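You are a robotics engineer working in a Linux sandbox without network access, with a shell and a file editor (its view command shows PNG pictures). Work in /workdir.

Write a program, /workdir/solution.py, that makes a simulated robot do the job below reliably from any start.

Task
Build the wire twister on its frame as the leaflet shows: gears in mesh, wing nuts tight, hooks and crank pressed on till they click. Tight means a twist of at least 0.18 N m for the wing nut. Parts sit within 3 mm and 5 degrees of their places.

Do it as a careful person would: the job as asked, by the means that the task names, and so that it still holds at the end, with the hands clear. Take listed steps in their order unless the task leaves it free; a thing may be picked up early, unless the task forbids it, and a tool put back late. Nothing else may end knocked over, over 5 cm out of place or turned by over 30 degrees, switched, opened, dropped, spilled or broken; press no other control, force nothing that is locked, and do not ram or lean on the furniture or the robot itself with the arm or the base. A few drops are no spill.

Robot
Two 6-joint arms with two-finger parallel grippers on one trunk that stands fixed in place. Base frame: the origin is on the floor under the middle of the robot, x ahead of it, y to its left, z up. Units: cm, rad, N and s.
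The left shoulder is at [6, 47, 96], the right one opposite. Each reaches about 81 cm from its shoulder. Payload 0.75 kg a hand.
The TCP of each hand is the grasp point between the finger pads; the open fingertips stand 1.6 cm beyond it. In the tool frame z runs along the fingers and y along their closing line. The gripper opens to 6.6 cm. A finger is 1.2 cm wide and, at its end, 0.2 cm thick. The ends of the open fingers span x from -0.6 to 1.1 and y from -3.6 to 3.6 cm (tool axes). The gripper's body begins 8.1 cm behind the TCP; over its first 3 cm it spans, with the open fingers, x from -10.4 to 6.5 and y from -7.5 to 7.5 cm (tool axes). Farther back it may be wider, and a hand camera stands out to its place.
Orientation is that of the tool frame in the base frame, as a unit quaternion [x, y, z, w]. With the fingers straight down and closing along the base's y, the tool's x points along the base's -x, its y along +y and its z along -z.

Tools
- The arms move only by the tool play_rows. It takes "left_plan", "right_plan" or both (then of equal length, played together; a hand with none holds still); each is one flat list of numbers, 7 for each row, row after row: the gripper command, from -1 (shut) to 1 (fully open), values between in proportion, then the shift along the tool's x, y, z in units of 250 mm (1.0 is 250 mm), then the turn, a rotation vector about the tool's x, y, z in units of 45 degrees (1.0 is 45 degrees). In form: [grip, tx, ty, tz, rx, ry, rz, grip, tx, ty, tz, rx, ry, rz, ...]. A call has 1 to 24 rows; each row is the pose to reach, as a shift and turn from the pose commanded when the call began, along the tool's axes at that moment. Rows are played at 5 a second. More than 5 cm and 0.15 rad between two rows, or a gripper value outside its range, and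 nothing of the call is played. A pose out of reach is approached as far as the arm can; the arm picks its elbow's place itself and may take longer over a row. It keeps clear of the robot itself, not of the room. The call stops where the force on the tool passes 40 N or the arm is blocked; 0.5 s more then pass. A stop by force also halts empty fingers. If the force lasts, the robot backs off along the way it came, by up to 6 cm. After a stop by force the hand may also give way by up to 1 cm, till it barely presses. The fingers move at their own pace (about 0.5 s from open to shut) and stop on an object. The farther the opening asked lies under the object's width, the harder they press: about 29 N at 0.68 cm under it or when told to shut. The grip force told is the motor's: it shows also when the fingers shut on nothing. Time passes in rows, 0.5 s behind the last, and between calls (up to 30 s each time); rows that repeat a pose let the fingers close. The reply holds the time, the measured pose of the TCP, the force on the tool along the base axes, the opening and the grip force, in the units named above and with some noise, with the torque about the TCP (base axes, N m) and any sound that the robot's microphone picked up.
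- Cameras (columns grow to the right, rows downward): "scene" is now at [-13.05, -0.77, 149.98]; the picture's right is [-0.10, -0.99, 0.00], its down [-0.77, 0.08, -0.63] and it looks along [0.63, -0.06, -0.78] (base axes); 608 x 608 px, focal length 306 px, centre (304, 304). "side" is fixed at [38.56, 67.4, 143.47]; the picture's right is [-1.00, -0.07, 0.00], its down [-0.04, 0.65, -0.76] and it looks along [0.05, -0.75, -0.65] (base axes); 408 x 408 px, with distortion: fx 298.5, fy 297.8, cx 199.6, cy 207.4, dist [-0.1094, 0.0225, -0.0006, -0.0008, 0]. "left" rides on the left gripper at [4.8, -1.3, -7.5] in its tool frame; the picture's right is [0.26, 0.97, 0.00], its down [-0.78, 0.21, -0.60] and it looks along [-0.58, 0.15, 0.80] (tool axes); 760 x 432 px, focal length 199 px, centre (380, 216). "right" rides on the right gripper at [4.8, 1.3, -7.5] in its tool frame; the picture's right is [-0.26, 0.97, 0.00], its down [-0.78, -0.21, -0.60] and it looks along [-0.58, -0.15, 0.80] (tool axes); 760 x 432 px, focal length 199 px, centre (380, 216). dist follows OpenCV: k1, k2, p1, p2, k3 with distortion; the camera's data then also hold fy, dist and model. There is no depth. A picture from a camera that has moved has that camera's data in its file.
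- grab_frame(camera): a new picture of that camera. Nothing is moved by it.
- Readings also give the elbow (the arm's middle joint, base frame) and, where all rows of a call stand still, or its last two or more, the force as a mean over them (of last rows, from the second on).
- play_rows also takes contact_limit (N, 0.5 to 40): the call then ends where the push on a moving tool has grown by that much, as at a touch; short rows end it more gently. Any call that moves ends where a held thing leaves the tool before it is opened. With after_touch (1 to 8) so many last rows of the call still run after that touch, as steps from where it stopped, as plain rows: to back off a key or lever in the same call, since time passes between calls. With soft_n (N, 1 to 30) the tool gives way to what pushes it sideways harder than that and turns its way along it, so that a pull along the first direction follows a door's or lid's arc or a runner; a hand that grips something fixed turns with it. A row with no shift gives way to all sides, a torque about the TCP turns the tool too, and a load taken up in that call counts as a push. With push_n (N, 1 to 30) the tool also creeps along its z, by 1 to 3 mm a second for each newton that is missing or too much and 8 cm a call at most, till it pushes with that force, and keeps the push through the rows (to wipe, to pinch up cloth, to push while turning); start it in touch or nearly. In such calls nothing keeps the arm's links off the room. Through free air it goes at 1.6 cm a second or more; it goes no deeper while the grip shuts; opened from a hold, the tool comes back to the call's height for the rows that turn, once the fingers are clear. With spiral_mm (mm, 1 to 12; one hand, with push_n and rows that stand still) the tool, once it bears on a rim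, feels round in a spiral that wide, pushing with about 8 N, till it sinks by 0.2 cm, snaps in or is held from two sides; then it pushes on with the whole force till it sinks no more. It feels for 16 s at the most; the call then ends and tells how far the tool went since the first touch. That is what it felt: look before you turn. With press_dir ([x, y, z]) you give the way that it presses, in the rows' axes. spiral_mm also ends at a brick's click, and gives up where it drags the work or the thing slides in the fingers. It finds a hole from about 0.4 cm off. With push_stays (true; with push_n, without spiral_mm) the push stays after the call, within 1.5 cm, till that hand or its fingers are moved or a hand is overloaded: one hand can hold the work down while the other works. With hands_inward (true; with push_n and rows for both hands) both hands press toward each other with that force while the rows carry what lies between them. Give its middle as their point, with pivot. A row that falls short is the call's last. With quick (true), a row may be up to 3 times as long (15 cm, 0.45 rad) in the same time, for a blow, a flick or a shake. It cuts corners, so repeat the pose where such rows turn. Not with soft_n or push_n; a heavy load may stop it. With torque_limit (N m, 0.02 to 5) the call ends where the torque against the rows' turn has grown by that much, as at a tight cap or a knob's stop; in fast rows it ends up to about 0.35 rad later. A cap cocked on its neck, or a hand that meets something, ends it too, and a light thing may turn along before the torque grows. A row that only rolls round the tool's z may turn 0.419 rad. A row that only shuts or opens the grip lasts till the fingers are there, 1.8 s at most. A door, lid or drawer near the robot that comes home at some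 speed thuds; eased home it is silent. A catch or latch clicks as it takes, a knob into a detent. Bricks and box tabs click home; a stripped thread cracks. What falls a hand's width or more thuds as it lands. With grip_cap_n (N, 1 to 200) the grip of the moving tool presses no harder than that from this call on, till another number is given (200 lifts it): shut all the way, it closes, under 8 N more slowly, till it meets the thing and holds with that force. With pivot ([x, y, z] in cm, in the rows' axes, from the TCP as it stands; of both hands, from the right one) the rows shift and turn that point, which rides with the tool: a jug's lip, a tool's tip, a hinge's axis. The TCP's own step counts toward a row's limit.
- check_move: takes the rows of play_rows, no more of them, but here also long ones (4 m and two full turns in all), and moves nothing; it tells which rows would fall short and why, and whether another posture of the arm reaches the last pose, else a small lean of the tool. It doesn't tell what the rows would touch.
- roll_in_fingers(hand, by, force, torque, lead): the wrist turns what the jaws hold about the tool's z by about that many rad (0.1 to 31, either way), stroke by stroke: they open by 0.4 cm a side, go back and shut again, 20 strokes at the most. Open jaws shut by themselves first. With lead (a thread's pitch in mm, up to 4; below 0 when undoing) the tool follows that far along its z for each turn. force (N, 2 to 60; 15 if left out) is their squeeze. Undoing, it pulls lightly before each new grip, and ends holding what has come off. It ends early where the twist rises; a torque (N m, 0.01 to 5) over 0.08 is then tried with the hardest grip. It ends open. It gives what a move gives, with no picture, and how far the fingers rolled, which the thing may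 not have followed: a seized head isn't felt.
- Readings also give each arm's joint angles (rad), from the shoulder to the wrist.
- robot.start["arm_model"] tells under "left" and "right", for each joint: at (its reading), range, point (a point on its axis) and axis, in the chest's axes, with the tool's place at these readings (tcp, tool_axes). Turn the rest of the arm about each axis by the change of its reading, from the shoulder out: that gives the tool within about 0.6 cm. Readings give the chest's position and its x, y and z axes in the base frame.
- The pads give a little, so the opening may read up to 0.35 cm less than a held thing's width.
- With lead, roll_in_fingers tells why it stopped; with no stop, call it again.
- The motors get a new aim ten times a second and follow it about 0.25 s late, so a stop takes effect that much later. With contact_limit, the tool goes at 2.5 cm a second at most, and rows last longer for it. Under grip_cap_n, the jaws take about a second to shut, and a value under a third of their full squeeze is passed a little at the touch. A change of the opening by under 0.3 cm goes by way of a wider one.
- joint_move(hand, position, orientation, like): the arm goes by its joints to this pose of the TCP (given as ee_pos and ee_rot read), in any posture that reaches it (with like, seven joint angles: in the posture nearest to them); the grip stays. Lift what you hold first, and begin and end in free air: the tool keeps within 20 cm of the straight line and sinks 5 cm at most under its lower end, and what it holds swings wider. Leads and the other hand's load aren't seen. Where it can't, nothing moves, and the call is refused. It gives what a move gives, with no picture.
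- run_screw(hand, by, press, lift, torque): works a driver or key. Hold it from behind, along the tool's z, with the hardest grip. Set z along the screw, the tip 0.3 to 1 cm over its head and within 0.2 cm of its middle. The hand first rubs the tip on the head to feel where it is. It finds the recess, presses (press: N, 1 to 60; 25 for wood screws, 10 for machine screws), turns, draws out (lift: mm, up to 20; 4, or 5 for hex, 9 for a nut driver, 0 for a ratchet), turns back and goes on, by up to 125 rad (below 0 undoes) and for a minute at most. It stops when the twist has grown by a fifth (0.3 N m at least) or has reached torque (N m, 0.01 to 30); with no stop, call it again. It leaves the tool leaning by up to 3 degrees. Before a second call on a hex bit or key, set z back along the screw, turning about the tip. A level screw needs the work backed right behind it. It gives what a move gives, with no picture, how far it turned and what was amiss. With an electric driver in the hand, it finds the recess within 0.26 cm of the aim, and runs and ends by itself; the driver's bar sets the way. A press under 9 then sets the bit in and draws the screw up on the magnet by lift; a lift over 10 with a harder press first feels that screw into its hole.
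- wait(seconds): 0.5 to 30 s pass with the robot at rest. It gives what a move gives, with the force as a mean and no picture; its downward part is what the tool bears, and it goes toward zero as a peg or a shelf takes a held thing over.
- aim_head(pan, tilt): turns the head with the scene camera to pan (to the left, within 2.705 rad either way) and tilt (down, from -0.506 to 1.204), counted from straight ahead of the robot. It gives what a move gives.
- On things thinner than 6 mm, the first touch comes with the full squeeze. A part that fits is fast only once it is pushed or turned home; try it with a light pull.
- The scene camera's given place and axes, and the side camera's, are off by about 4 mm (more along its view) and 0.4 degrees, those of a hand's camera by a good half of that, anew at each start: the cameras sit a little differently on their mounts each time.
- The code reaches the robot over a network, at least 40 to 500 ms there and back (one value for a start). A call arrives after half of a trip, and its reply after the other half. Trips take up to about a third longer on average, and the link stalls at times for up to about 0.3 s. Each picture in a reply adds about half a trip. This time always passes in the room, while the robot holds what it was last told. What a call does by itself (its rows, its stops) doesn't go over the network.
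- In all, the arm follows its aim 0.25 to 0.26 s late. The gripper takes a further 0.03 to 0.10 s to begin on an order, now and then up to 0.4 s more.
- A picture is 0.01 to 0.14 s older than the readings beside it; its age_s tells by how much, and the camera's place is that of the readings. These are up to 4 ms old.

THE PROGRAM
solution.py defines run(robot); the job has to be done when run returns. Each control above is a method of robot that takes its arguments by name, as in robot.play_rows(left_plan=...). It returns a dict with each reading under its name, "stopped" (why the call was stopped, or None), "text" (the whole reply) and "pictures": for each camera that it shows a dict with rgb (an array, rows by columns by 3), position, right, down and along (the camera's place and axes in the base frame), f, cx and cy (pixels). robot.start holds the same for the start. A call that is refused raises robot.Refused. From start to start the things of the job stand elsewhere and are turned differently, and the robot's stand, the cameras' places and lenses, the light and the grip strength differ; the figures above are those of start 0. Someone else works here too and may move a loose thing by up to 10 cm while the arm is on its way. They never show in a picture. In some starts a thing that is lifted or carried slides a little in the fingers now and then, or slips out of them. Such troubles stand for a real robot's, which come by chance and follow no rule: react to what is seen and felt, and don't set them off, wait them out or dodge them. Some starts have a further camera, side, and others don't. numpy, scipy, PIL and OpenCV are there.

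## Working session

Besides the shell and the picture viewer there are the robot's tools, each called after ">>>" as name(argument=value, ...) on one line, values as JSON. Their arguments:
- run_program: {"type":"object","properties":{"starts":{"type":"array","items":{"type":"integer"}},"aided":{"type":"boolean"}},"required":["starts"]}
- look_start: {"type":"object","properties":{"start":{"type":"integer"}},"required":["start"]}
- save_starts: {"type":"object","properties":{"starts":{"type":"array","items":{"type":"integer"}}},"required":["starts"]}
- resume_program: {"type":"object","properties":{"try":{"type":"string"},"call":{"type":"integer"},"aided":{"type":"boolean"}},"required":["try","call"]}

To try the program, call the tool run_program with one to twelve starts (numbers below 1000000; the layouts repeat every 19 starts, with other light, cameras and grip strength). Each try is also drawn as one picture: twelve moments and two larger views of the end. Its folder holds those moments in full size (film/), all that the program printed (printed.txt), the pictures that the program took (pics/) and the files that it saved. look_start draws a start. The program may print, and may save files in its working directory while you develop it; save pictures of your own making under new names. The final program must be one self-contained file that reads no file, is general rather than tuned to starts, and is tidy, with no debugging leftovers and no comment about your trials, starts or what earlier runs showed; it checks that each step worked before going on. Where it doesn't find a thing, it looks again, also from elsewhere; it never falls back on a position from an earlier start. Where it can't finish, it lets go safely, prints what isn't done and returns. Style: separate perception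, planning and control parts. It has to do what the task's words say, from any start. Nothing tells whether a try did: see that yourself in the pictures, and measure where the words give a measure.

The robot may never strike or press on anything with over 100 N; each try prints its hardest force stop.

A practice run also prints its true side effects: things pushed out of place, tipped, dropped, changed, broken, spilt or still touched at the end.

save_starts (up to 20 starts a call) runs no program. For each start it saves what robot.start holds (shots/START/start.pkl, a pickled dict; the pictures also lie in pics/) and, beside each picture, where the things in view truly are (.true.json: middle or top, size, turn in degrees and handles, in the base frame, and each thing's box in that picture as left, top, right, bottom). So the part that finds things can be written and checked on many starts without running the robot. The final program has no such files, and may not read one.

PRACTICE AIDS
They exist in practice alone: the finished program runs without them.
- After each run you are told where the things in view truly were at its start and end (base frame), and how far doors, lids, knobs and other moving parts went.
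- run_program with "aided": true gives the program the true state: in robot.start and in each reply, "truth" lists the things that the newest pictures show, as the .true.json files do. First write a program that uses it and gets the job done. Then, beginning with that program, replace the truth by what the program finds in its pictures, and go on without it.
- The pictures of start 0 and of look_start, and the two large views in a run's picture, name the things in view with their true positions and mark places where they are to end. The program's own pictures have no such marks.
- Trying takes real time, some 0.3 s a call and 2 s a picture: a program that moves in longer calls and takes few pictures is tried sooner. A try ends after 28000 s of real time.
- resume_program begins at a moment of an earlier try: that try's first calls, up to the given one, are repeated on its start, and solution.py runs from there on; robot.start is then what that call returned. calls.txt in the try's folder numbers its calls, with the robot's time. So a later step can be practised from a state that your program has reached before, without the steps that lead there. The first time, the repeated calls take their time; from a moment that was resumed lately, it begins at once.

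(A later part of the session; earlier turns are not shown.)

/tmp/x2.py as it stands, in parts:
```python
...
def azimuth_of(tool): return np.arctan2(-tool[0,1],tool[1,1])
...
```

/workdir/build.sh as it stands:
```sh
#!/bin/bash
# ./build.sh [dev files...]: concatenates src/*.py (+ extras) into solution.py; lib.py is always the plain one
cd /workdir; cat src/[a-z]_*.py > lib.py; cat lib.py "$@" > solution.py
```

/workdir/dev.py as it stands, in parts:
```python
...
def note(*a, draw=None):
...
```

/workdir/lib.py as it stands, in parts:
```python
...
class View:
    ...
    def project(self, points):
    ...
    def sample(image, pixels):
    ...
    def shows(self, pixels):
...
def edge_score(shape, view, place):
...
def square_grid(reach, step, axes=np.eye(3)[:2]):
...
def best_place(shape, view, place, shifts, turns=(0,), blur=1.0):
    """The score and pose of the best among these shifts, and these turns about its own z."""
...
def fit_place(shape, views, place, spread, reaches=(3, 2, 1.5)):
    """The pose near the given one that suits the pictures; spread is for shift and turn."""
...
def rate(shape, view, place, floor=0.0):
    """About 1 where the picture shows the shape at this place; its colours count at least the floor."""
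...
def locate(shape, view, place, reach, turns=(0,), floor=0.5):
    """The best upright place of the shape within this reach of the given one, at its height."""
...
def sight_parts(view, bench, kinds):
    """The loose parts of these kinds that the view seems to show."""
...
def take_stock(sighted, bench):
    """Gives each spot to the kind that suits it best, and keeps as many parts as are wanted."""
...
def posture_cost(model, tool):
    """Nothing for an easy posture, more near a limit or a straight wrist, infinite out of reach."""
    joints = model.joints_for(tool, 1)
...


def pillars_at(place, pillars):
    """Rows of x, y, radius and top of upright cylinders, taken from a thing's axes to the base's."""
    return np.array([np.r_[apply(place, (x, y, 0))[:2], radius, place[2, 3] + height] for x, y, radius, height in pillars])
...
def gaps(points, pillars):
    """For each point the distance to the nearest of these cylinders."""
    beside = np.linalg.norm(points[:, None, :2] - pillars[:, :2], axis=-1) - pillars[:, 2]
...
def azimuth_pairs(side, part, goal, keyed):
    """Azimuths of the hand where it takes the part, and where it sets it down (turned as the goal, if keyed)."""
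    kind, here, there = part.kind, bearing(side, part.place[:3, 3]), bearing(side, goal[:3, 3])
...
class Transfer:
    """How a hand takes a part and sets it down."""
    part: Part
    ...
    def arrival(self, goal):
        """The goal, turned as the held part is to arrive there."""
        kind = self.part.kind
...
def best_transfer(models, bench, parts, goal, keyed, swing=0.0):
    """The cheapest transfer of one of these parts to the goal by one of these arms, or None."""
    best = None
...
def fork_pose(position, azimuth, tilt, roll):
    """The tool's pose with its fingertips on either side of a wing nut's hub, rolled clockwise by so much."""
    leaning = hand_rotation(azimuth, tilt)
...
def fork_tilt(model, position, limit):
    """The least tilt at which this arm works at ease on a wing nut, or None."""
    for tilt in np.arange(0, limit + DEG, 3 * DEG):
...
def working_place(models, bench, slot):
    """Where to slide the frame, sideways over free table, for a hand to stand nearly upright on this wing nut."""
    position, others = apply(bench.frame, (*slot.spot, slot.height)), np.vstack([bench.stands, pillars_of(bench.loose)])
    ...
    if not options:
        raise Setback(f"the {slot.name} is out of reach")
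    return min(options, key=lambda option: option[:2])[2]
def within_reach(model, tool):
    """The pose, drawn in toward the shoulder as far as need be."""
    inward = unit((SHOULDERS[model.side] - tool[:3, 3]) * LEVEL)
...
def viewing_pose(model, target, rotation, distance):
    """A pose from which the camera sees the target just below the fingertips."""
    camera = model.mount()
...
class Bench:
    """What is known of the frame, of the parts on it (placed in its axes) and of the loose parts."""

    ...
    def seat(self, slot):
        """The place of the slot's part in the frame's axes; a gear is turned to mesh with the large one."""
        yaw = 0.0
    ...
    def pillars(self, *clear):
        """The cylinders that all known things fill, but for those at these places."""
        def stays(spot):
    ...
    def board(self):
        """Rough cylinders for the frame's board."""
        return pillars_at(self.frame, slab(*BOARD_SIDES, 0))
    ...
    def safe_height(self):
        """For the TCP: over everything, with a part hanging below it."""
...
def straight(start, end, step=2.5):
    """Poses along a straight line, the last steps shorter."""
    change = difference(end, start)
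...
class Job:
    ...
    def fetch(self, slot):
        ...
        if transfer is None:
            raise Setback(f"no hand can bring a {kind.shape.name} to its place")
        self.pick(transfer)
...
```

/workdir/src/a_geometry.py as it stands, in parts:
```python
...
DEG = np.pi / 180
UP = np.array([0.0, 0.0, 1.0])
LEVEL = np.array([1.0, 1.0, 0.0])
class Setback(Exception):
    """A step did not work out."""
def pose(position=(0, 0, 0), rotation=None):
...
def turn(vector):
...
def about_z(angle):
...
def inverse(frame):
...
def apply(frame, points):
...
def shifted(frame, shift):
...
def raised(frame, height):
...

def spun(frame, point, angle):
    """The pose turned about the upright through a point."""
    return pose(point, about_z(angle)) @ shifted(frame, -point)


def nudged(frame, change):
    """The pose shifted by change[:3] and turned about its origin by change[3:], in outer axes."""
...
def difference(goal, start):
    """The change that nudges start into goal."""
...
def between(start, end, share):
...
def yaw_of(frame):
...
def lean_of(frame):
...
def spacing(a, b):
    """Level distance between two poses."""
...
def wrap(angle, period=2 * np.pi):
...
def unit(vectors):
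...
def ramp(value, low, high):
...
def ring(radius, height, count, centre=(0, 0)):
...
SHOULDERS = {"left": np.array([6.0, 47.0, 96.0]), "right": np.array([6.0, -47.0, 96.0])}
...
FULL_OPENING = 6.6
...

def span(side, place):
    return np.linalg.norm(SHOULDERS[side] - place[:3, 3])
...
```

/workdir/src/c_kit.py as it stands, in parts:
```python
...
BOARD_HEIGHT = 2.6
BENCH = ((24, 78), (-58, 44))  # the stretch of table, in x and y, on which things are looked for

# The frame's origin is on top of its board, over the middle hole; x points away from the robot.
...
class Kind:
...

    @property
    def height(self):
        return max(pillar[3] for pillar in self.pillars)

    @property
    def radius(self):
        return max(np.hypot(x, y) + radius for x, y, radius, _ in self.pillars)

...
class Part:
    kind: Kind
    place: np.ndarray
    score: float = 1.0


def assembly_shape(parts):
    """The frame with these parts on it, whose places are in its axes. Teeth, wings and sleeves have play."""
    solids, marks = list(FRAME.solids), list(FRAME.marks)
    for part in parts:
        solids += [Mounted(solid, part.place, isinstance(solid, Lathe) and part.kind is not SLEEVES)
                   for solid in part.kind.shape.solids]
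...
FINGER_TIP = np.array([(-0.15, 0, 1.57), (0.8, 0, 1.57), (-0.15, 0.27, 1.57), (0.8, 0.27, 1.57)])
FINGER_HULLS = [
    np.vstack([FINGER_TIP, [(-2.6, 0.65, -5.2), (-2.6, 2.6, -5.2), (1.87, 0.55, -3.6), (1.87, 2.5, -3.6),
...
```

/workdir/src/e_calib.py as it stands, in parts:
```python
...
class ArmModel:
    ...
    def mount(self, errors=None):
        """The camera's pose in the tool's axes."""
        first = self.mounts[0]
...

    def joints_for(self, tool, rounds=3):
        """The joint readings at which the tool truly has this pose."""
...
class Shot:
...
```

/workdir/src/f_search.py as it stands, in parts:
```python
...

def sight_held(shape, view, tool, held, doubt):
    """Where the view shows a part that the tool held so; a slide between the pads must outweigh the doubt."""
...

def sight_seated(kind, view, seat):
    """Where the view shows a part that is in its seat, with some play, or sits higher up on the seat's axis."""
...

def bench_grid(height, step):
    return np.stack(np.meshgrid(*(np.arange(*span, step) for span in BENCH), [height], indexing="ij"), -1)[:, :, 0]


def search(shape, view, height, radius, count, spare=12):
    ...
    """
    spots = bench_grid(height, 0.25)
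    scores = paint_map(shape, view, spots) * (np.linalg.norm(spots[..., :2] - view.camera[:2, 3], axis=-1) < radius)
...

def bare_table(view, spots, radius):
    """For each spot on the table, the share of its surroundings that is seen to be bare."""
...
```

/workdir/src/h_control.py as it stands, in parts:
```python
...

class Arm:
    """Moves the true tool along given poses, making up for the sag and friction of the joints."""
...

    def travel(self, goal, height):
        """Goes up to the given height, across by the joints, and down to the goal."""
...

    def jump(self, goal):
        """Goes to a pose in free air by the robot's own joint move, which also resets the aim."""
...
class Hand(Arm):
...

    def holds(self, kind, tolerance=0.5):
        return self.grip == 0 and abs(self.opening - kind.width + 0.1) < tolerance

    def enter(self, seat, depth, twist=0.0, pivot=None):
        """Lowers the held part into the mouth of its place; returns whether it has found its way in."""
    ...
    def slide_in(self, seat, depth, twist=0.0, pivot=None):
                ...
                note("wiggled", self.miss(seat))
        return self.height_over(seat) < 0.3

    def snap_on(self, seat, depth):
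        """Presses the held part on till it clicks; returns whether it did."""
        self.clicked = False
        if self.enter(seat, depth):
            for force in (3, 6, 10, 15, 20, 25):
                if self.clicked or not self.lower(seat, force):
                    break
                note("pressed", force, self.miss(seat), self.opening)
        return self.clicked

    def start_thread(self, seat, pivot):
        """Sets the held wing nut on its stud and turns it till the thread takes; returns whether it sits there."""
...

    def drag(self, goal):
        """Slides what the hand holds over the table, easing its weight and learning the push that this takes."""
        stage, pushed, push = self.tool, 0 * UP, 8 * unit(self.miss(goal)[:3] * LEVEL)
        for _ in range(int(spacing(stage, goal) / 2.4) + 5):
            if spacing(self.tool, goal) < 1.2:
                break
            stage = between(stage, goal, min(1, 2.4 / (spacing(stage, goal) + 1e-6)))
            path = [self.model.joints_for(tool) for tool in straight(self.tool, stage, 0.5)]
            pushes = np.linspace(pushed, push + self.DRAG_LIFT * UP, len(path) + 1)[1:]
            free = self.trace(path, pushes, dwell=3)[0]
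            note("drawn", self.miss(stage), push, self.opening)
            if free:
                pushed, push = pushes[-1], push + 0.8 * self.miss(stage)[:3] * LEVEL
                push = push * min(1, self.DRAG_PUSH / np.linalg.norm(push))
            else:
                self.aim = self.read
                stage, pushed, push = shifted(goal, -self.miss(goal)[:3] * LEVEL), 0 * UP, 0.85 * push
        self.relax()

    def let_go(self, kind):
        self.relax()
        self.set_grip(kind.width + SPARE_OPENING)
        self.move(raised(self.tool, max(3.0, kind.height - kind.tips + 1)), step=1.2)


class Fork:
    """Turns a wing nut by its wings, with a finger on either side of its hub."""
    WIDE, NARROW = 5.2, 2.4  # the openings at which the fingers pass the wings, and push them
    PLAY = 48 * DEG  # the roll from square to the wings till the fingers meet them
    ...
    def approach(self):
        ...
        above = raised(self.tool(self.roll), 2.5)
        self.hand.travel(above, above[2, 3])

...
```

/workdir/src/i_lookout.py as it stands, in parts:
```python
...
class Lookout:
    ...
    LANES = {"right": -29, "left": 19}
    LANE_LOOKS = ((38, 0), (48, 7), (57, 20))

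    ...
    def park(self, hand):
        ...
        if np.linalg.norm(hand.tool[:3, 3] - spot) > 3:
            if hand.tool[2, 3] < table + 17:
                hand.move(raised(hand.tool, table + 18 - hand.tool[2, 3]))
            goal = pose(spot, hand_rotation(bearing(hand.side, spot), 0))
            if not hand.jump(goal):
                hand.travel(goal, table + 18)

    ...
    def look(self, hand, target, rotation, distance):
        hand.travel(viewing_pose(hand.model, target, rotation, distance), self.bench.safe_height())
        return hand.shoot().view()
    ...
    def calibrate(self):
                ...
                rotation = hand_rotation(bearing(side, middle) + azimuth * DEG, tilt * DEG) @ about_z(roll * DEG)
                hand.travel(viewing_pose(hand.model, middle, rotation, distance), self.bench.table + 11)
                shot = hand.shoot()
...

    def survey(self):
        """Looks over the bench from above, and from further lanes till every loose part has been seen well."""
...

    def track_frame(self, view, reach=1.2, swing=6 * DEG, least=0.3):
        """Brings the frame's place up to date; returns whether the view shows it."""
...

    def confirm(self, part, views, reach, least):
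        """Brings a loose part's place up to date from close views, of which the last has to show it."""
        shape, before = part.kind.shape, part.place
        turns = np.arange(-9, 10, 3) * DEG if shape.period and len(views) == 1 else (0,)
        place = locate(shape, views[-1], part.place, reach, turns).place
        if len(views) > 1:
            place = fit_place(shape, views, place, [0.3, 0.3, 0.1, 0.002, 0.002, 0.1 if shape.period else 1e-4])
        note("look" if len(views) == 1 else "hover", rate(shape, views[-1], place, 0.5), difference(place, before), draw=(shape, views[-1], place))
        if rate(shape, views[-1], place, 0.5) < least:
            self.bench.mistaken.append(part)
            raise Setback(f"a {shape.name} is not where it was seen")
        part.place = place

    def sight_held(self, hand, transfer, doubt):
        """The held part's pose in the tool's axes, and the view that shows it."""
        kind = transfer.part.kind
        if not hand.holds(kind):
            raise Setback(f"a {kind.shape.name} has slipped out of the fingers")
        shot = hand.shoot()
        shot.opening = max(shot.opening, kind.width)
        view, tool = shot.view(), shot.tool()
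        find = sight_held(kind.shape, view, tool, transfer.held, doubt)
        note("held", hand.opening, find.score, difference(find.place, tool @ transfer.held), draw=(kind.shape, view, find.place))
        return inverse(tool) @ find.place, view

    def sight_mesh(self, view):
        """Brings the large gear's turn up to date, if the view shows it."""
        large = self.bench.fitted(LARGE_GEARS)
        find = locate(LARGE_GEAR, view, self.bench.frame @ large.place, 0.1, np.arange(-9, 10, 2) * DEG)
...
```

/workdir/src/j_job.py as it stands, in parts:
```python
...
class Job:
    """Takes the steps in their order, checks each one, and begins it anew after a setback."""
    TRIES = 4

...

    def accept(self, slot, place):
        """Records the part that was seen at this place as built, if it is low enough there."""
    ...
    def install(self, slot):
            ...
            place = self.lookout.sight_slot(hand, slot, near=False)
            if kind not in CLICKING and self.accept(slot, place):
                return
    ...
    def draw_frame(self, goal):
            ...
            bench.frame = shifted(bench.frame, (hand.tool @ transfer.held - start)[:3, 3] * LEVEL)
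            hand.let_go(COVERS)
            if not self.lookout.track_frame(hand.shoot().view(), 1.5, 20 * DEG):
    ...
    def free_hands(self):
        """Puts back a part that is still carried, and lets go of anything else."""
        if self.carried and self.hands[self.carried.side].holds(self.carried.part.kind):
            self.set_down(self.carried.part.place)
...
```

```bash
cd /workdir; python3 - <<'E'
import re
def sub(path, old, new, count=1):
    s=open(path).read()
    assert s.count(old)>=1, (path, old)
    assert count!=1 or s.count(old)==1, (path, old, s.count(old))
    open(path,'w').write(s.replace(old,new))

# ---- geometry
sub('src/a_geometry.py','''def spun(frame, point, angle):
    """The pose turned about the upright through a point."""
    return pose(point, about_z(angle)) @ shifted(frame, -point)
''','''def backed(tool, distance):
    """The tool's pose drawn back upward, square to its closing line."""
    return shifted(tool, distance * unit(UP - tool[2, 1] * tool[:3, 1]))


def upright(frame):
    return pose(frame[:3, 3], about_z(yaw_of(frame)))


def spun(frame, point, angle, axis=UP):
    """The pose turned about an axis through a point."""
    return pose(point, turn(angle * axis)) @ shifted(frame, -point)
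''')
sub('src/a_geometry.py','''def span(side, place):''','''def azimuth_of(tool):
    return np.arctan2(-tool[0, 1], tool[1, 1])


def span(side, place):''')

# ---- kit
sub('src/c_kit.py','''BENCH = ((24, 78), (-58, 44))  # the stretch of table, in x and y, on which things are looked for
''','''TABLE_TOP = ((21, 80), (-65, 58))  # the stretch of table, in x and y, that the arms work over
KIT_AREA = ((21, 78), (-58, 44))  # the part of it on which the kit may be laid out
''')
sub('src/c_kit.py','''    @property
    def rest(self):''','''    @property
    def hull(self):
        """Points round all of it."""
        return np.vstack([ring(radius, z, 8, (x, y)) for x, y, radius, height in self.pillars for z in (0, height)])

    @property
    def rest(self):''')
sub('src/c_kit.py','''    place: np.ndarray
    score: float = 1.0

''','''    place: np.ndarray
    score: float = 1.0
    astray: bool = False  # whether it has fallen, and may lie in any way and on anything

    @property
    def shape(self):
        return self.kind.shape

''')
sub('src/c_kit.py','''FINGER_HULLS = [''','''BETWEEN_TIPS = FINGER_TIP[:2].mean(0)
FINGER_HULLS = [''')

# ---- calib
sub('src/e_calib.py','''    def joints_for(self, tool, rounds=3):''','''    def tool_at(self, joints):
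        return self.correction(joints) @ forward(self.side, joints)

    def joints_for(self, tool, rounds=3):''')

# ---- search
s=open('src/f_search.py').read()
a=s.index('def sight_held(');b=s.index('def sight_seated(')
s=s[:a]+'''def sight_cover(view, place):
    """The cover's pose near the given one; it is so large that one view tells its distance too."""
    outward = unit((place[:3, 3] - view.camera[:3, 3]) * LEVEL)
    _, place = best_place(COVER, view, place, square_grid(0.72, 0.06, [outward, UP]) - 0.2 * UP, blur=0.8)
    return fit_place(COVER, [view], place, [0.3, 0.3, 0.3, 0.02, 0.02, 0.03], (4, 3, 2, 1.5))


def sight_held(shape, view, tool, held, may_have_tipped):
    """Where the view shows a part that the tool held so. It may have slid down, or tipped between the pads."""
    expected, yaw = tool @ held, 0.03 if shape.period else 1e-4
    if shape is COVER:
        return sight_cover(view, expected)
    best = fit_place(shape, [view], expected, [0.1, 0.1, 0.03, 0.002, 0.002, yaw], (1.5, 1.5))
    best = Find(edge_score(shape, view, best) + 0.1, between(expected, best, 0.5))
    for pitch in np.arange(-32, 33, 4) * DEG if may_have_tipped else (0,):
        tipped = spun(expected, apply(tool, BETWEEN_TIPS - 0.3 * UP), pitch, tool[:3, 1])
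        _, place = best_place(shape, view, tipped, np.outer(np.arange(-1.5, 0.5, 0.05), UP), blur=0.8)
        place = fit_place(shape, [view], place, [0.05, 0.05, 0.15, 0.002, 0.002, yaw], (2, 1.5, 1.5))
        score = edge_score(shape, view, place) - 0.2 * abs(pitch)
        if score > best.score:
            best = Find(score, place)
    return best.place


'''+s[b:]
s=s.replace('''def bench_grid(height, step):
    return np.stack(np.meshgrid(*(np.arange(*span, step) for span in BENCH), [height], indexing="ij"), -1)[:, :, 0]
''','''def level_grid(area, height, step):
    return np.stack(np.meshgrid(*(np.arange(*span, step) for span in area), [height], indexing="ij"), -1)[:, :, 0]
''').replace('spots = bench_grid(height, 0.25)','spots = level_grid(KIT_AREA, height, 0.25)')
a=s.index('def bare_table(')
s=s[:a]+'''class TableMap:
    """Which cells of the table some view has shown bare, and which all views have shown in a strong colour."""
    BIN_HEIGHT = 7.0

    def __init__(self, height):
        self.height, self.cells = height, level_grid(TABLE_TOP, height, 1.0)
        self.bare = np.zeros(self.cells.shape[:2], bool)
        self.vivid = np.full(self.cells.shape[:2], np.nan)

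    def add(self, view):
        pixels, maps = view.project(raised_points(self.cells, 0.5)), colour_maps(view)
        shown = view.shows(pixels)
        vivid = view.sample(np.max([maps[name] for name in ("red", "blue", "yellow")], axis=0), pixels)
        self.bare |= shown & (view.sample(maps["table"], pixels) > 0.5)
        self.vivid[shown] = np.fmin(self.vivid, vivid)[shown]

    def bins(self):
        """Upright cylinders (x, y, radius, top) that fill the storage bins."""
        _, labels, stats, _ = cv2.connectedComponentsWithStats((self.vivid > 0.5).astype(np.uint8))
        filled = (labels > 0) & (stats[labels, cv2.CC_STAT_AREA] > 25)
        cells = self.cells[::2, ::2][filled[::2, ::2]]
        return np.c_[cells[:, :2], np.full((len(cells), 2), (2.0, self.height + self.BIN_HEIGHT))]

    def room(self):
        """The cells, and for each how far the bare table reaches round it."""
        room = cv2.distanceTransform(np.pad(self.bare, 1).astype(np.uint8), cv2.DIST_L2, 5)[1:-1, 1:-1]
        return self.cells.reshape(-1, 3), room.ravel()


'''.replace('raised_points(self.cells, 0.5)','self.cells + 0.5 * UP')
open('src/f_search.py','w').write(s)
E
cat > src/g_planning.py <<'E'
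# ======================================================================================
# Planning: what is known of the bench
# ======================================================================================

def pillars_at(place, pillars):
    """Rows of x, y, radius and top of upright cylinders, taken from a thing's axes to the base's."""
    return np.array([np.r_[apply(place, (x, y, 0))[:2], radius, place[2, 3] + height]
                     for x, y, radius, height in pillars])


def pillars_of(parts):
    return np.vstack([np.zeros((0, 4))] + [pillars_at(part.place, part.kind.pillars) for part in parts])


def beside(points, pillars):
    """For each point (rows) the level distance to each of these cylinders."""
    return np.linalg.norm(points[:, None, :2] - pillars[:, :2], axis=-1) - pillars[:, 2]


def gaps(points, pillars):
    """For each point the distance to the nearest of these cylinders."""
    return np.maximum(beside(points, pillars), points[:, 2:] - pillars[:, 3]).min(axis=1, initial=np.inf)


class Bench:
    """What is known of the frame, of the parts on it (placed in its axes) and of the loose parts."""
    MIDDLE = (40, -2)  # a spot that both hands reach with ease

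    def __init__(self):
        self.frame, self.table, self.map = None, TABLE_HEIGHT, None
        self.loose, self.built = [], {}
        self.stale = True  # whether the loose parts have to be looked for anew
        self.lost = None  # a part that has fallen, placed where that happened
        self.mistaken = []  # parts that a close look did not bear out
        self.mishaps = []  # poses of the tool at which taking a part has failed
        self.stands = np.zeros((0, 4))  # rough cylinders for the rack and the tray
        self.bins = np.zeros((0, 4))

    def stock(self, kind):
        """The loose parts of this kind to choose from; one that has fallen goes first."""
        parts = [part for part in self.loose if part.kind is kind]
        return [part for part in parts if part.astray] or parts

    def wanted(self, kind):
        return kind.count - sum(slot.kind is kind for slot in self.built)

    def lacks(self, kind):
        return sum(part.kind is kind for part in self.loose) < self.wanted(kind)

    def fitted(self, kind):
        return next(part for part in self.built.values() if part.kind is kind)

    def shape(self):
        return assembly_shape(self.built.values())

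    def may_lie_at(self, kind, place):
        x, y, _ = (inverse(self.frame) @ place)[:3, 3]
        doubts = sum(part.kind is kind and spacing(part.place, place) < 1 for part in self.mistaken)
        return (abs(x) > 7.0 or abs(y + 1.5) > 9.2) and doubts < 2

    def set_stock(self, parts, table_map):
        self.loose, self.stale, self.map, self.bins = parts, False, table_map, table_map.bins()
        stands = [(*part.place[:2, 3], part.kind.stand, part.place[2, 3] + part.kind.depth)
                  for part in parts if part.kind.stand and not part.astray]
        self.stands = np.vstack([self.stands, np.reshape(stands, (-1, 4))])

    def seat(self, slot):
        """The place of the slot's part in the frame's axes; a gear is turned to mesh with the large one."""
        yaw = 0.0
        if slot.kind in MESHING:
            toward = np.arctan2(slot.spot[1], slot.spot[0])
            phase = (yaw_of(self.fitted(LARGE_GEARS).place) - toward) / LARGE_GEAR.period
            yaw = toward + np.pi + (0.5 - phase) * slot.kind.shape.period
        return pose((*slot.spot, slot.height), about_z(yaw))

    def pillars(self, *clear):
        """The cylinders that all known things fill, but for those at these places."""
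        def stays(place):
            return all(np.linalg.norm(place[:2] - other[:2, 3]) > 0.5 for other in clear)

        parts = self.loose + [Part(part.kind, self.frame @ part.place) for part in self.built.values()]
        studs = pillars_at(self.frame, [(x, y, 0.4, STUD_HEIGHT) for x, y in STUDS.values()])
        return np.vstack([self.bins, pillars_of([part for part in parts if stays(part.place[:, 3])])]
                         + [stud for stud in studs if stays(stud)])

    def board(self):
        """Rough cylinders for the frame's board."""
        return pillars_at(self.frame, slab(*BOARD_SIDES, 0))

    def snags(self):
        """The things that are only roughly known."""
        return np.vstack([self.stands, self.board()])

    def free_spots(self, radius):
        """Bare spots of the table with so much room round them; the open ones near the middle come first."""
        spots, room = self.map.room()
        room = np.minimum(room, beside(spots, np.vstack([self.pillars(), self.board() + (0, 0, 3, 0)])).min(axis=1))
        merits = np.minimum(room, radius + 3) - 0.2 * np.linalg.norm(spots[:, :2] - self.MIDDLE, axis=1)
        best = [index for index in np.argsort(-merits) if room[index] > radius][:500]
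        return distinct([Find(merits[index], pose(spots[index])) for index in best], 3.5)


# ======================================================================================
# Planning: the ways of the hands
# ======================================================================================

GRIPPER_BODY = np.array([(x, y, -8.1) for x in (-10.4, -5, 0, 3) for y in np.linspace(-7.5, 7.5, 9)]
                        + [(6.5, y, -8.1) for y in np.linspace(-3.5, 3.5, 5)])
FINGER_SKIN = np.array([a + (b - a) * share for hull in FINGER_HULLS[:2] for a, b in itertools.combinations(hull, 2)
                        for share in (0, 0.25, 0.5, 0.75, 1)])
FINGER_SKIN = np.unique(np.round(FINGER_SKIN / 0.2), axis=0) * 0.2


def hand_points(opening):
    return np.vstack(on_fingers(FINGER_SKIN, opening) + [GRIPPER_BODY])


def posture_cost(model, tool):
    """Nothing for an easy posture, more near a limit or a straight wrist, infinite out of reach."""
    joints = model.joints_for(tool, 1)
    room = min((joints[2] - 0.53) / 0.2, (1.2 - joints[1]) / 0.08, (joints[4] - 0.2) / 0.25,
               (1.75 - joints[4]) / 0.2, (1.9 - abs(joints[3])) / 0.6, (2.8 - abs(joints[5])) / 0.5)
    return np.inf if room < 0 else (1 - min(room, 1)) ** 2


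def within_reach(model, tool):
    """The pose, drawn in toward the shoulder as far as need be."""
    inward = unit((SHOULDERS[model.side] - tool[:3, 3]) * LEVEL)
    for _ in range(30):
        joints = model.joints_for(tool)
        if joints[2] > 0.55 and joints[1] < 1.19:
            break
        tool = shifted(tool, 0.6 * inward)
    return tool


def viewing_pose(model, target, rotation, distance):
    """A pose from which the camera sees the target just below the fingertips."""
    camera = model.mount()
    ray = camera[:3, :3] @ unit(np.array([0, -0.33, 1]))
    return within_reach(model, pose(target - rotation @ (camera[:3, 3] + distance * ray), rotation))


def straight(start, end, step=2.5):
    """Poses along a straight line, the last steps shorter."""
    change = difference(end, start)
    count = int(max(np.linalg.norm(change[:3]) / step, np.linalg.norm(change[3:]) / 0.09)) + 1
    return [nudged(start, share * change) for share in eased(count)]


def eased(count):
    return np.r_[np.arange(1, count), count - 0.3, count] / count


def at_least(height):
    """A rule for how high the TCP passes: no lower than this."""
    return lambda tool: max(tool[2, 3], height)


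def above_all(bench):
    return at_least(bench.pillars()[:, 3].max() + 6.0)


def just_clear(bench, points):
    """A rule for how high the TCP passes: so that these points of the tool's axes just clear what is below."""
    things = np.vstack([bench.pillars(), bench.snags()])

    def height(tool):
        placed = apply(tool, points)
        least = np.where(beside(placed, things) < 2.0, things[:, 3] + 1.8, 0).max(axis=1, initial=bench.table + 3.2)
        return tool[2, 3] + np.max(least - placed[:, 2])

    return height


def plan_route(model, start, goal, passing_height, step):
    """Joint readings that lead up as far as need be, across by the joints, and down to the goal."""
    up, over = (raised(tool, max(0, passing_height(tool) - tool[2, 3])) for tool in (start, goal))
    first, last = model.joints_for(up), model.joints_for(over)
    count = int(max(np.linalg.norm(difference(over, up)[:3]) / step, np.abs(last - first).max() / 0.11)) + 1
    tools = [model.tool_at(first + share * (last - first)) for share in np.r_[0, eased(count)]]
    heights = np.array([up[2, 3]] + [passing_height(tool) for tool in tools[1:-1]] + [over[2, 3]])
    run = np.cumsum([0] + [spacing(a, b) for a, b in zip(tools, tools[1:])])
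    heights = np.max(heights - 0.7 * np.abs(run - run[:, None]), axis=1)
    tools = [raised(tool, height - tool[2, 3]) for tool, height in zip(tools, heights)]
    return [model.joints_for(tool) for tool in straight(start, tools[0]) + tools[1:] + straight(tools[-1], goal)]


# ======================================================================================
# Planning: which hand holds a part, and how
# ======================================================================================

SPARE_OPENING = 1.3
FORK_HEIGHT = 0.8


class Site:
    """The surroundings of a place at which a hand takes a part or sets it down."""

    def __init__(self, bench, place, pillars, width, astray=False):
        def near(rows):
            return rows[beside(place[None, :3, 3], rows)[0] < 18]

        self.floor, self.points = bench.table + 0.1, hand_points(min(width + SPARE_OPENING, FULL_OPENING))
        self.pillars = near(pillars)
        self.snags = near(bench.snags()) if astray or place[2, 3] < bench.table + 0.35 else np.zeros((0, 4))
        self.mishaps = [tool for tool in bench.mishaps if spacing(tool, place) < 4]

    def cost(self, model, tool):
        """How awkward this pose is. The hand must keep off the pillars, and had better keep off the snags."""
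        cost = posture_cost(model, tool)
        if np.isfinite(cost):
            cost = max(cost, posture_cost(model, backed(tool, 6)))
        if not np.isfinite(cost):
            return cost
        points = apply(tool, self.points)
        room, rough_room = (gaps(points[points[:, 2] < rows[:, 3].max(initial=0) + 2], rows).min(initial=np.inf)
                            for rows in (self.pillars, self.snags))
        if room < 0.15 or points[:, 2].min() < self.floor:
            return np.inf
        changes = [difference(tool, other) for other in self.mishaps]
        repeats = sum(np.linalg.norm(change[:3]) < 1.5 and np.linalg.norm(change[3:]) < 30 * DEG for change in changes)
        return (cost + 2 * (1 - min(room, 1)) ** 2 + 2 * ramp(-rough_room, -0.7, 1.0) + 3 * repeats
                + 0.1 * wrap(azimuth_of(tool) - bearing(model.side, tool[:3, 3])) ** 2)


def axial_hold(kind, azimuth, tilt):
    """The tool's pose in a part's axes when the pads lie on either side of its axis."""
    rotation = hand_rotation(azimuth, tilt)
    on_axis = BETWEEN_TIPS + [0.6 * np.sin(tilt), 0, 0]
    return pose(np.r_[-(rotation @ on_axis)[:2], kind.tips - (rotation @ FINGER_TIP[1])[2]], rotation)


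def azimuth_pairs(side, part, goal, keyed):
    """Azimuths of the hand where it takes the part, and where it sets it down (turned as the goal, if keyed)."""
    kind, here, there = part.kind, bearing(side, part.place[:3, 3]), bearing(side, goal[:3, 3])
    if kind.sideways is None:
        picks = here + np.arange(-150, 151, 10) * DEG
    else:
        along = here + wrap(yaw_of(part.place) + kind.facing - here, np.pi)
        picks = np.unique(np.add.outer(along + np.pi * np.arange(-1, 2), kind.sideways * np.arange(-1, 2)))
    for pick in picks[np.abs(picks - here) < (155 if part.astray else 125) * DEG]:
        places = there + np.arange(-60, 61, 10) * DEG
        if keyed:
            period = kind.shape.period
            places = there + wrap(pick + yaw_of(goal) - yaw_of(part.place) - there, period) + period * np.arange(-2, 3)
        yield from ((pick, place) for place in places[np.abs(places - there) < 125 * DEG])


@dataclass
class Transfer:
    """How a hand takes a part and sets it down."""
    part: Part
    side: str
    hold: np.ndarray  # the tool's pose in the part's axes
    width: float  # of the part between the fingers
    end: np.ndarray  # the part's pose where it is set down
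    cost: float
    keyed: bool = False  # whether the part has to end turned as its goal is
    held: np.ndarray = None  # the part's pose in the tool's axes, once it is gripped

    @property
    def tilt(self):
        return np.pi - lean_of(self.hold)

    def grasp(self):
        return self.part.place @ self.hold

    def arrival(self, goal):
        """The goal, turned as the held part is to arrive there."""
        yaw = yaw_of(self.end @ self.hold @ self.held)
        if self.keyed:
            yaw += wrap(yaw_of(goal) - yaw, self.part.kind.shape.period)
        return pose(goal[:3, 3], about_z(yaw))

    def load(self):
        """Points round the hand and the part that it holds, in the tool's axes."""
        return np.vstack([hand_points(self.width), apply(self.held, self.part.kind.hull)])


def plan_transfer(model, bench, part, goal, keyed, swing, best=None):
    """The cheapest way for this arm to bring the part upright to the goal, and to turn it there by the swing.

    If it has none that is cheaper than the best so far, that one is returned.
    """
    kind, pillars, ends = part.kind, bench.pillars(part.place, goal), (part.place, goal)
    sites = Site(bench, part.place, pillars, kind.width, part.astray), Site(bench, goal, pillars, kind.width)

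    @functools.cache
    def rounded_cost(end, degrees, tilt):
        return sites[end].cost(model, ends[end] @ axial_hold(kind, degrees * DEG - yaw_of(ends[end]), tilt))

    def cost(end, azimuth, tilt):
        return rounded_cost(end, 2 * round(azimuth / (2 * DEG)), tilt)

    pairs = list(azimuth_pairs(model.side, part, goal, keyed)) if lean_of(part.place) < 80 * DEG else []
    for tilt in np.arange(0, 46, 3) * DEG:
        for pick, place in pairs:
            limit, total = best.cost if best else np.inf, 2.5 * tilt ** 2
            if total < limit:
                total += max(cost(1, place, tilt), cost(1, place - swing, tilt))
            if total < limit:
                total += cost(0, pick, tilt)
            if total < limit:
                pick_turn = pick - yaw_of(part.place)
                best = Transfer(part, model.side, axial_hold(kind, pick_turn, tilt), kind.width,
                                pose(goal[:3, 3], about_z(place - pick_turn)), total, keyed)
    return best


def best_transfer(models, bench, parts, goal, keyed, swing=0.0):
    """The cheapest transfer of one of these parts to the goal by one of these arms, or None."""
    best = None
    for part, model in sorted(itertools.product(parts, models), key=lambda pair: span(pair[1].side, pair[0].place)):
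        best = plan_transfer(model, bench, part, goal, keyed, swing, best)
    return best


def plan_relay(models, bench, kind, goal, limit):
    """A transfer to a free spot from which the hand nearer the goal takes the part on; None if it costs too much."""
    taker = next(model for model in models if model.side == nearer_side(goal))
    options, oblong, keyed = [], kind.sideways is not None, kind in KEYED
    spots = bench.free_spots(max(kind.radius + 1, 3))[:20]
    for spot, turned in itertools.product(spots, (0, 30 * DEG, -30 * DEG) if oblong else (0,)):
        stop = spot.place @ pose(rotation=about_z(bearing(taker.side, spot.place[:3, 3]) + turned - kind.facing))
        second = plan_transfer(taker, bench, Part(kind, stop), goal, keyed, kind.swing)
        first = second and best_transfer(models, bench, bench.stock(kind), stop, oblong or kind is COVERS)
        if first and max(first.cost, second.cost) < limit:
            options.append((first.cost + second.cost - 0.1 * spot.score, first))
        if len(options) == 8:
            break
    return min(options, key=lambda option: option[0], default=(0, None))[1]


def plan_fetch(models, bench, slot):
    """The next transfer of a part for this slot, and whether it ends there or on the table."""
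    kind, goal = slot.kind, bench.frame @ bench.seat(slot)
    direct = best_transfer(models, bench, bench.stock(kind), goal, kind in KEYED, kind.swing)
    if direct is None or (kind is NUTS and direct.tilt > 20 * DEG and direct.side != nearer_side(goal)):
        limit = np.inf
    else:
        limit = direct.cost - 2 if not kind.stand else 0
    relay = plan_relay(models, bench, kind, goal, limit) if limit > 1 else None
    if not (relay or direct):
        raise Setback(f"no hand can bring a {kind.shape.name} to its place")
    return relay or direct, relay is None


def fork_pose(position, azimuth, tilt, roll):
    """The tool's pose with its fingertips on either side of a wing nut's hub, rolled clockwise by so much."""
    leaning = hand_rotation(azimuth, tilt)
    rotation = leaning @ about_z(roll)
    between_tips = position + FORK_HEIGHT * UP - 0.6 * np.sin(tilt) * leaning[:, 0]
    return pose(between_tips - rotation @ BETWEEN_TIPS, rotation)


def fork_tilt(model, position, limit):
    """The least tilt at which this arm works at ease on a wing nut, or None."""
    for tilt in np.arange(0, limit + DEG, 3 * DEG):
        if posture_cost(model, fork_pose(position, bearing(model.side, position), tilt, 0)) == 0:
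            return tilt
    return None


def working_place(models, bench, slot):
    """Where to slide the frame, sideways over free table, for a hand to stand nearly upright on this wing nut."""
    position = apply(bench.frame, (*slot.spot, slot.height))
    others, options = np.vstack([bench.stands, bench.bins, pillars_of(bench.loose)]), []
    for model in models:
        way = np.array([0, np.sign(SHOULDERS[model.side][1]), 0])
        far = next((far for far in range(26) if fork_tilt(model, position + far * way, 15 * DEG) is not None), None)
        if far is not None:
            swept = np.vstack([bench.board()[:, :3] * LEVEL + share * far * way for share in (0.5, 1)])
            crowded = far > 0 and gaps(swept, others).min(initial=np.inf) < 1.5
            options.append((crowded, far, shifted(bench.frame, (far + (far > 0)) * way)))
    if not options:
        raise Setback(f"the {slot.name} is out of reach")
    return min(options, key=lambda option: option[:2])[2]


E
```

```text
(no output)
```

```bash
cd /workdir; python3 - <<'E'
def sub(path, old, new):
    s=open(path).read()
    assert s.count(old)==1, (path, old, s.count(old))
    open(path,'w').write(s.replace(old,new))
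def cut(path, a, b, new):
    s=open(path).read()
    i=s.index(a); j=s.index(b,i) if b else len(s)
    open(path,'w').write(s[:i]+new+s[j:])
H='src/h_control.py'
cut(H,'def straight(','class Arm:','')
cut(H,'    def travel(','    def jump(','''    def rise(self, passing_height, extra=0.0):
        """Goes straight up to the height that the rule asks for."""
        lack = passing_height(self.tool) - self.tool[2, 3] + extra
        if lack > 0.3:
            self.move(raised(self.tool, lack))

    def travel(self, goal, passing_height, step=3.5):
        """Goes to the goal, passing at the height that the rule asks for."""
        if not self.aim_is_known:
            self.rise(passing_height, 2.0)
            self.jump(raised(self.tool, 2))
        if not self.trace(plan_route(self.model, self.tool, goal, passing_height, step))[0]:
            raise Setback(f"the {self.side} arm was stopped on its way")

''')
cut(H,'    def holds(','    def enter(','''    def holds(self, width, tolerance=0.5):
        return self.grip == 0 and abs(self.opening - width + 0.1) < tolerance

''')
sub(H,"return self.height_over(seat) < 0.3\n","return self.height_over(seat) < 0.5\n")
cut(H,'    def snap_on(','    def start_thread(','''    def snap_on(self, seat, depth):
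        """Presses the held part on till it clicks, harder only where it is nearly home; returns whether it clicked."""
        self.clicked = False
        if self.slide_in(seat, depth):
            for force in (3, 6, 10, 15, 20, 25):
                if self.clicked or not self.lower(seat, force) or self.height_over(seat) > 0.35:
                    break
                note("pressed", force, self.miss(seat), self.opening)
        return self.clicked

''')
cut(H,'    def drag(','class Fork:','''    def drag(self, goal):
        """Slides what the hand holds over the table, easing its weight and learning the push that this takes."""
        stage, lift, push, under_way = self.tool, self.DRAG_LIFT, 8 * unit(self.miss(goal)[:3] * LEVEL), False
        for _ in range(int(spacing(stage, goal) / 2.4) + 6):
            if spacing(self.tool, goal) < 1.2:
                break
            start, stage = stage, between(stage, goal, min(1, 2.4 / (spacing(stage, goal) + 1e-6)))
            taking_up = [] if under_way else [(start, lift * up * UP + on * push)
                                              for up, on in ((0.5, 0), (1, 0.3), (1, 0.65), (1, 1), (1, 1))]
            steps = taking_up + [(tool, lift * UP + push) for tool in straight(start, stage, 0.5) + [stage] * 3]
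            under_way = self.play([self.aim_for(self.model.joints_for(tool), push=force) for tool, force in steps])
            note("drawn", self.miss(stage), push, lift, self.opening)
            if under_way:
                push = push + 0.8 * self.miss(stage)[:3] * LEVEL
                push = push * min(1, self.DRAG_PUSH / np.linalg.norm(push))
            else:
                self.aim = self.read
                stage, lift = shifted(goal, -self.miss(goal)[:3] * LEVEL), min(lift + 1.5, 11)
        self.relax()

    def let_go(self, kind, width):
        """Opens the fingers, and draws them off till they are clear of the part and of what it sits on."""
        self.relax()
        self.set_grip(width + SPARE_OPENING)
        self.move(backed(self.tool, max(3.0, max(kind.height, kind.depth) - kind.tips + 1)), step=1.2)


''')
sub(H,"self.hand.travel(above, above[2, 3])","self.hand.travel(above, at_least(above[2, 3]))")

I='src/i_lookout.py'
sub(I,'''    LANE_LOOKS = ((38, 0), (48, 7), (57, 20))''','''    LANE_LOOKS = ((33, -12), (38, 0), (48, 7), (57, 20))''')
sub(I,'''            if hand.tool[2, 3] < table + 17:
                hand.move(raised(hand.tool, table + 18 - hand.tool[2, 3]))
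''','''            hand.rise(at_least(table + 18))
''')
sub(I,"hand.travel(goal, table + 18)","hand.travel(goal, at_least(table + 18))")
sub(I,"distance), self.bench.safe_height())","distance), above_all(self.bench))")
sub(I,"distance), self.bench.table + 11)","distance), at_least(self.bench.table + 11))")
cut(I,'    def survey(','    def track_frame(','''    def overview(self, side, offset):
        """Views from above along this hand's lane; those from a shifted lane take in the table's near edge too."""
        hand, table = self.use(side), self.bench.table
        hand.rise(at_least(table + 14))
        hand.grip = 0
        for x, tilt in self.LANE_LOOKS[offset == 0:]:
            tool = pose((x, self.LANES[side] + offset, table + 20), hand_rotation(0, tilt * DEG))
            hand.travel(within_reach(hand.model, tool), at_least(table + 19))
            yield hand.shoot().view()

    def survey(self):
        """Looks over the bench from above, and from further lanes till every loose part has been seen well."""
        bench, sighted, table_map = self.bench, [], TableMap(self.bench.table)
        kinds = [kind for kind in KINDS if bench.wanted(kind)]
        for offset in (0, 10, -10):
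            for side in self.LANES:
                for view in self.overview(side, offset):
                    sighted += sight_parts(view, bench, kinds)
                    table_map.add(view)
            bench.set_stock(take_stock(sighted, bench), table_map)
            note("stock", [(p.kind.shape.name[:6], *p.place[:2, 3].round(1), round(p.score, 2)) for p in bench.loose], len(bench.bins))
            if not any(map(bench.lacks, kinds)) and all(part.score > 0.7 for part in bench.loose):
                return

''')
cut(I,'    def confirm(','    def sight_mesh(','''    def confirm(self, part, views, reach, least):
        """Brings a loose part's place up to date from close views, of which the last has to show it."""
        shape = part.shape
        turns = np.arange(-9, 10, 3) * DEG if shape.period and len(views) == 1 else (0,)
        place = locate(shape, views[-1], part.place, reach, turns).place
        if shape is COVER:
            place = upright(sight_cover(views[-1], place))
        elif len(views) > 1:
            place = fit_place(shape, views, place, [0.3, 0.3, 0.1, 0.002, 0.002, 0.1 if shape.period else 1e-4])
        note("look" if len(views) == 1 else "hover", rate(shape, views[-1], place, 0.5), difference(place, part.place), draw=(shape, views[-1], place))
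        if rate(shape, views[-1], place, 0.5) < least:
            self.bench.mistaken.append(part)
            raise Setback(f"a {shape.name} is not where it was seen")
        part.place = place

    def sight_held(self, hand, transfer, may_have_tipped):
        """The held part's pose in the tool's axes, and the view that shows it."""
        shape = transfer.part.kind.shape
        if not hand.holds(transfer.width):
            raise Setback(f"a {shape.name} has slipped out of the fingers")
        shot = hand.shoot()
        shot.opening = max(shot.opening, transfer.width)
        view, tool = shot.view(), shot.tool()
        place = sight_held(shape, view, tool, transfer.held, may_have_tipped)
        note("held", hand.opening, edge_score(shape, view, place), difference(place, tool @ transfer.held), draw=(shape, view, place))
        return inverse(tool) @ place, view

''')
cut(I,'    def free_spots(',None,'')
s=open(I).read().rstrip()+'\n\n\n';open(I,'w').write(s)

J='src/j_job.py'
cut(J,'    TRIES = 4','    def accept(','''    TRIES = 6
    # For each try at a place, how far farther out than it is seen the held part is taken to be.
    FEELERS = (0, 0, 0.2, -0.2, 0.38, -0.38)

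    def __init__(self, robot):
        self.hands = {side: Hand(robot, side) for side in SHOULDERS}
        self.models = [hand.model for hand in self.hands.values()]
        self.bench = Bench()
        self.lookout = Lookout(robot, self.hands, self.bench)
        self.carried = None  # the transfer whose part is in a hand
        self.homed = None  # the slot in which a part was last felt to go home
        self.done = []

    def close_on(self, hand, transfer):
        """Looks at the part from above and from close by, brings the fingers round it and closes them."""
        part, kind = transfer.part, transfer.part.kind
        hand.grip = min(transfer.width + SPARE_OPENING, FULL_OPENING)
        views = [self.lookout.look(hand, apply(transfer.grasp(), BETWEEN_TIPS), transfer.grasp()[:3, :3], 17)]
        self.lookout.confirm(part, views, 1.0, 0.52)
        hover = min(kind.height - kind.tips, 2.6) + 0.9
        hand.move(backed(transfer.grasp(), hover + 1), backed(transfer.grasp(), hover))
        self.lookout.confirm(part, views + [hand.shoot().view()], 0.4, 0.4)
        hand.settle(backed(transfer.grasp(), hover - 0.5), 0.15, 0.4, 2)
        if not hand.settle(transfer.grasp(), 0.15, 0.18, 12):
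            raise Setback(f"the fingers do not get round a {kind.shape.name}")
        hand.set_grip(0)
        transfer.held = inverse(hand.tool) @ part.place
        note("closed", hand.opening, hand.miss(transfer.grasp()), transfer.held[:3, 3])
        transfer.held[1, 3] = inverse(transfer.hold)[1, 3]
        if not hand.holds(transfer.width, 0.35):
            raise Setback(f"the fingers have missed a {kind.shape.name}")

    def grip(self, transfer):
        """Takes hold of the part; returns the hand. A hold that has failed is remembered."""
        hand = self.lookout.use(transfer.side)
        note("PLAN", transfer.part.kind.shape.name, transfer.side, np.array([transfer.tilt, azimuth_of(transfer.grasp()), azimuth_of(transfer.end @ transfer.hold)]) / DEG, transfer.cost, transfer.part.place[:3, 3], transfer.end[:3, 3])
        try:
            self.close_on(hand, transfer)
        except Setback:
            self.bench.mishaps.append(transfer.grasp())
            raise
        return hand

    def pick(self, transfer):
        hand = self.grip(transfer)
        self.bench.loose.remove(transfer.part)
        self.carried = transfer
        hand.move(backed(hand.tool, 2.2), step=0.8)

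    def carry(self, place, height):
        """Brings the carried part, low over the things on the way, to this height over a place; returns the hand."""
        hand = self.hands[self.carried.side]
        if not hand.holds(self.carried.width):
            raise Setback(f"a {self.carried.part.kind.shape.name} has slipped out of the fingers")
        hand.travel(raised(place @ inverse(self.carried.held), height), just_clear(self.bench, self.carried.load()), 2.5)
        return hand

    def release(self):
        transfer, self.carried = self.carried, None
        self.hands[transfer.side].let_go(transfer.part.kind, transfer.width)

    def set_down(self, place):
        """Sets the carried part on the table, or back into its stand."""
        kind = self.carried.part.kind
        depth = kind.depth if place[2, 3] > self.bench.table + 0.35 else 0
        hand = self.carry(place, depth + 1.4)
        seat = place @ inverse(self.lookout.sight_held(hand, self.carried, False)[0])
        if depth:
            hand.slide_in(seat, depth)
        else:
            hand.lower(seat, 1.5)
        self.bench.loose.append(Part(kind, place))
        self.release()

    def fetch(self, slot):
        """Picks up a part for the slot, after setting it down on the way as often as need be."""
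        for _ in range(5):
            if not self.bench.stock(slot.kind):
                break
            transfer, final = plan_fetch(self.models, self.bench, slot)
            self.pick(transfer)
            if final:
                return
            self.set_down(transfer.arrival(transfer.end))
        raise Setback(f"no {slot.kind.shape.name} is to be had")

    def insert(self, slot):
        """Puts the carried part into or onto its place, and lets go of it there."""
        bench, kind, transfer = self.bench, slot.kind, self.carried
        twist = kind.shape.period / 3 if kind in MESHING else 4.5 * DEG * (kind is COVERS)
        hand = self.carry(transfer.arrival(bench.frame @ bench.seat(slot)), kind.depth + 1.4)
        for tried, feeler in enumerate(self.FEELERS):
            held, view = self.lookout.sight_held(hand, transfer, tried > 0 or transfer.part.astray)
            if lean_of(inverse(transfer.held) @ held) > 13 * DEG:
                transfer.held = held
                raise Setback(f"a {kind.shape.name} has tipped in the fingers")
            if not self.lookout.track_frame(view, least=0.18 if kind is COVERS else 0.3):
                raise Setback("the frame is not where it was")
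            if kind in MESHING:
                self.lookout.sight_mesh(view)
            goal = transfer.arrival(bench.frame @ bench.seat(slot))
            seat = shifted(goal @ inverse(held), -feeler * about_z(azimuth_of(hand.tool))[:, 0])
            if kind is NUTS:
                home = hand.start_thread(seat, goal[:3, 3])
            elif kind in CLICKING:
                home = hand.snap_on(seat, kind.depth)
            else:
                home = hand.slide_in(seat, kind.depth, twist, goal[:3, 3])
            if home:
                self.homed = slot
                return self.release()
            hand.relax()
            hand.move(raised(seat, kind.depth + 1.2), step=0.8)
        raise Setback(f"the {slot.name} does not go into its place")

''')
sub(J,"if kind not in CLICKING and self.accept(slot, place):","if (kind not in CLICKING or slot is self.homed) and self.accept(slot, place):")
sub(J,"hand.let_go(COVERS)","hand.let_go(COVERS, COVERS.width)")
sub(J,".holds(self.carried.part.kind):",".holds(self.carried.width):")
E
./build.sh dev.py && python3 -c "import solution"; rm -f log.txt; grep -n "safe_height\|bumps\|BENCH\|bench_grid\|grasp_pose" src/*.py
```

```text
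(no output)
```

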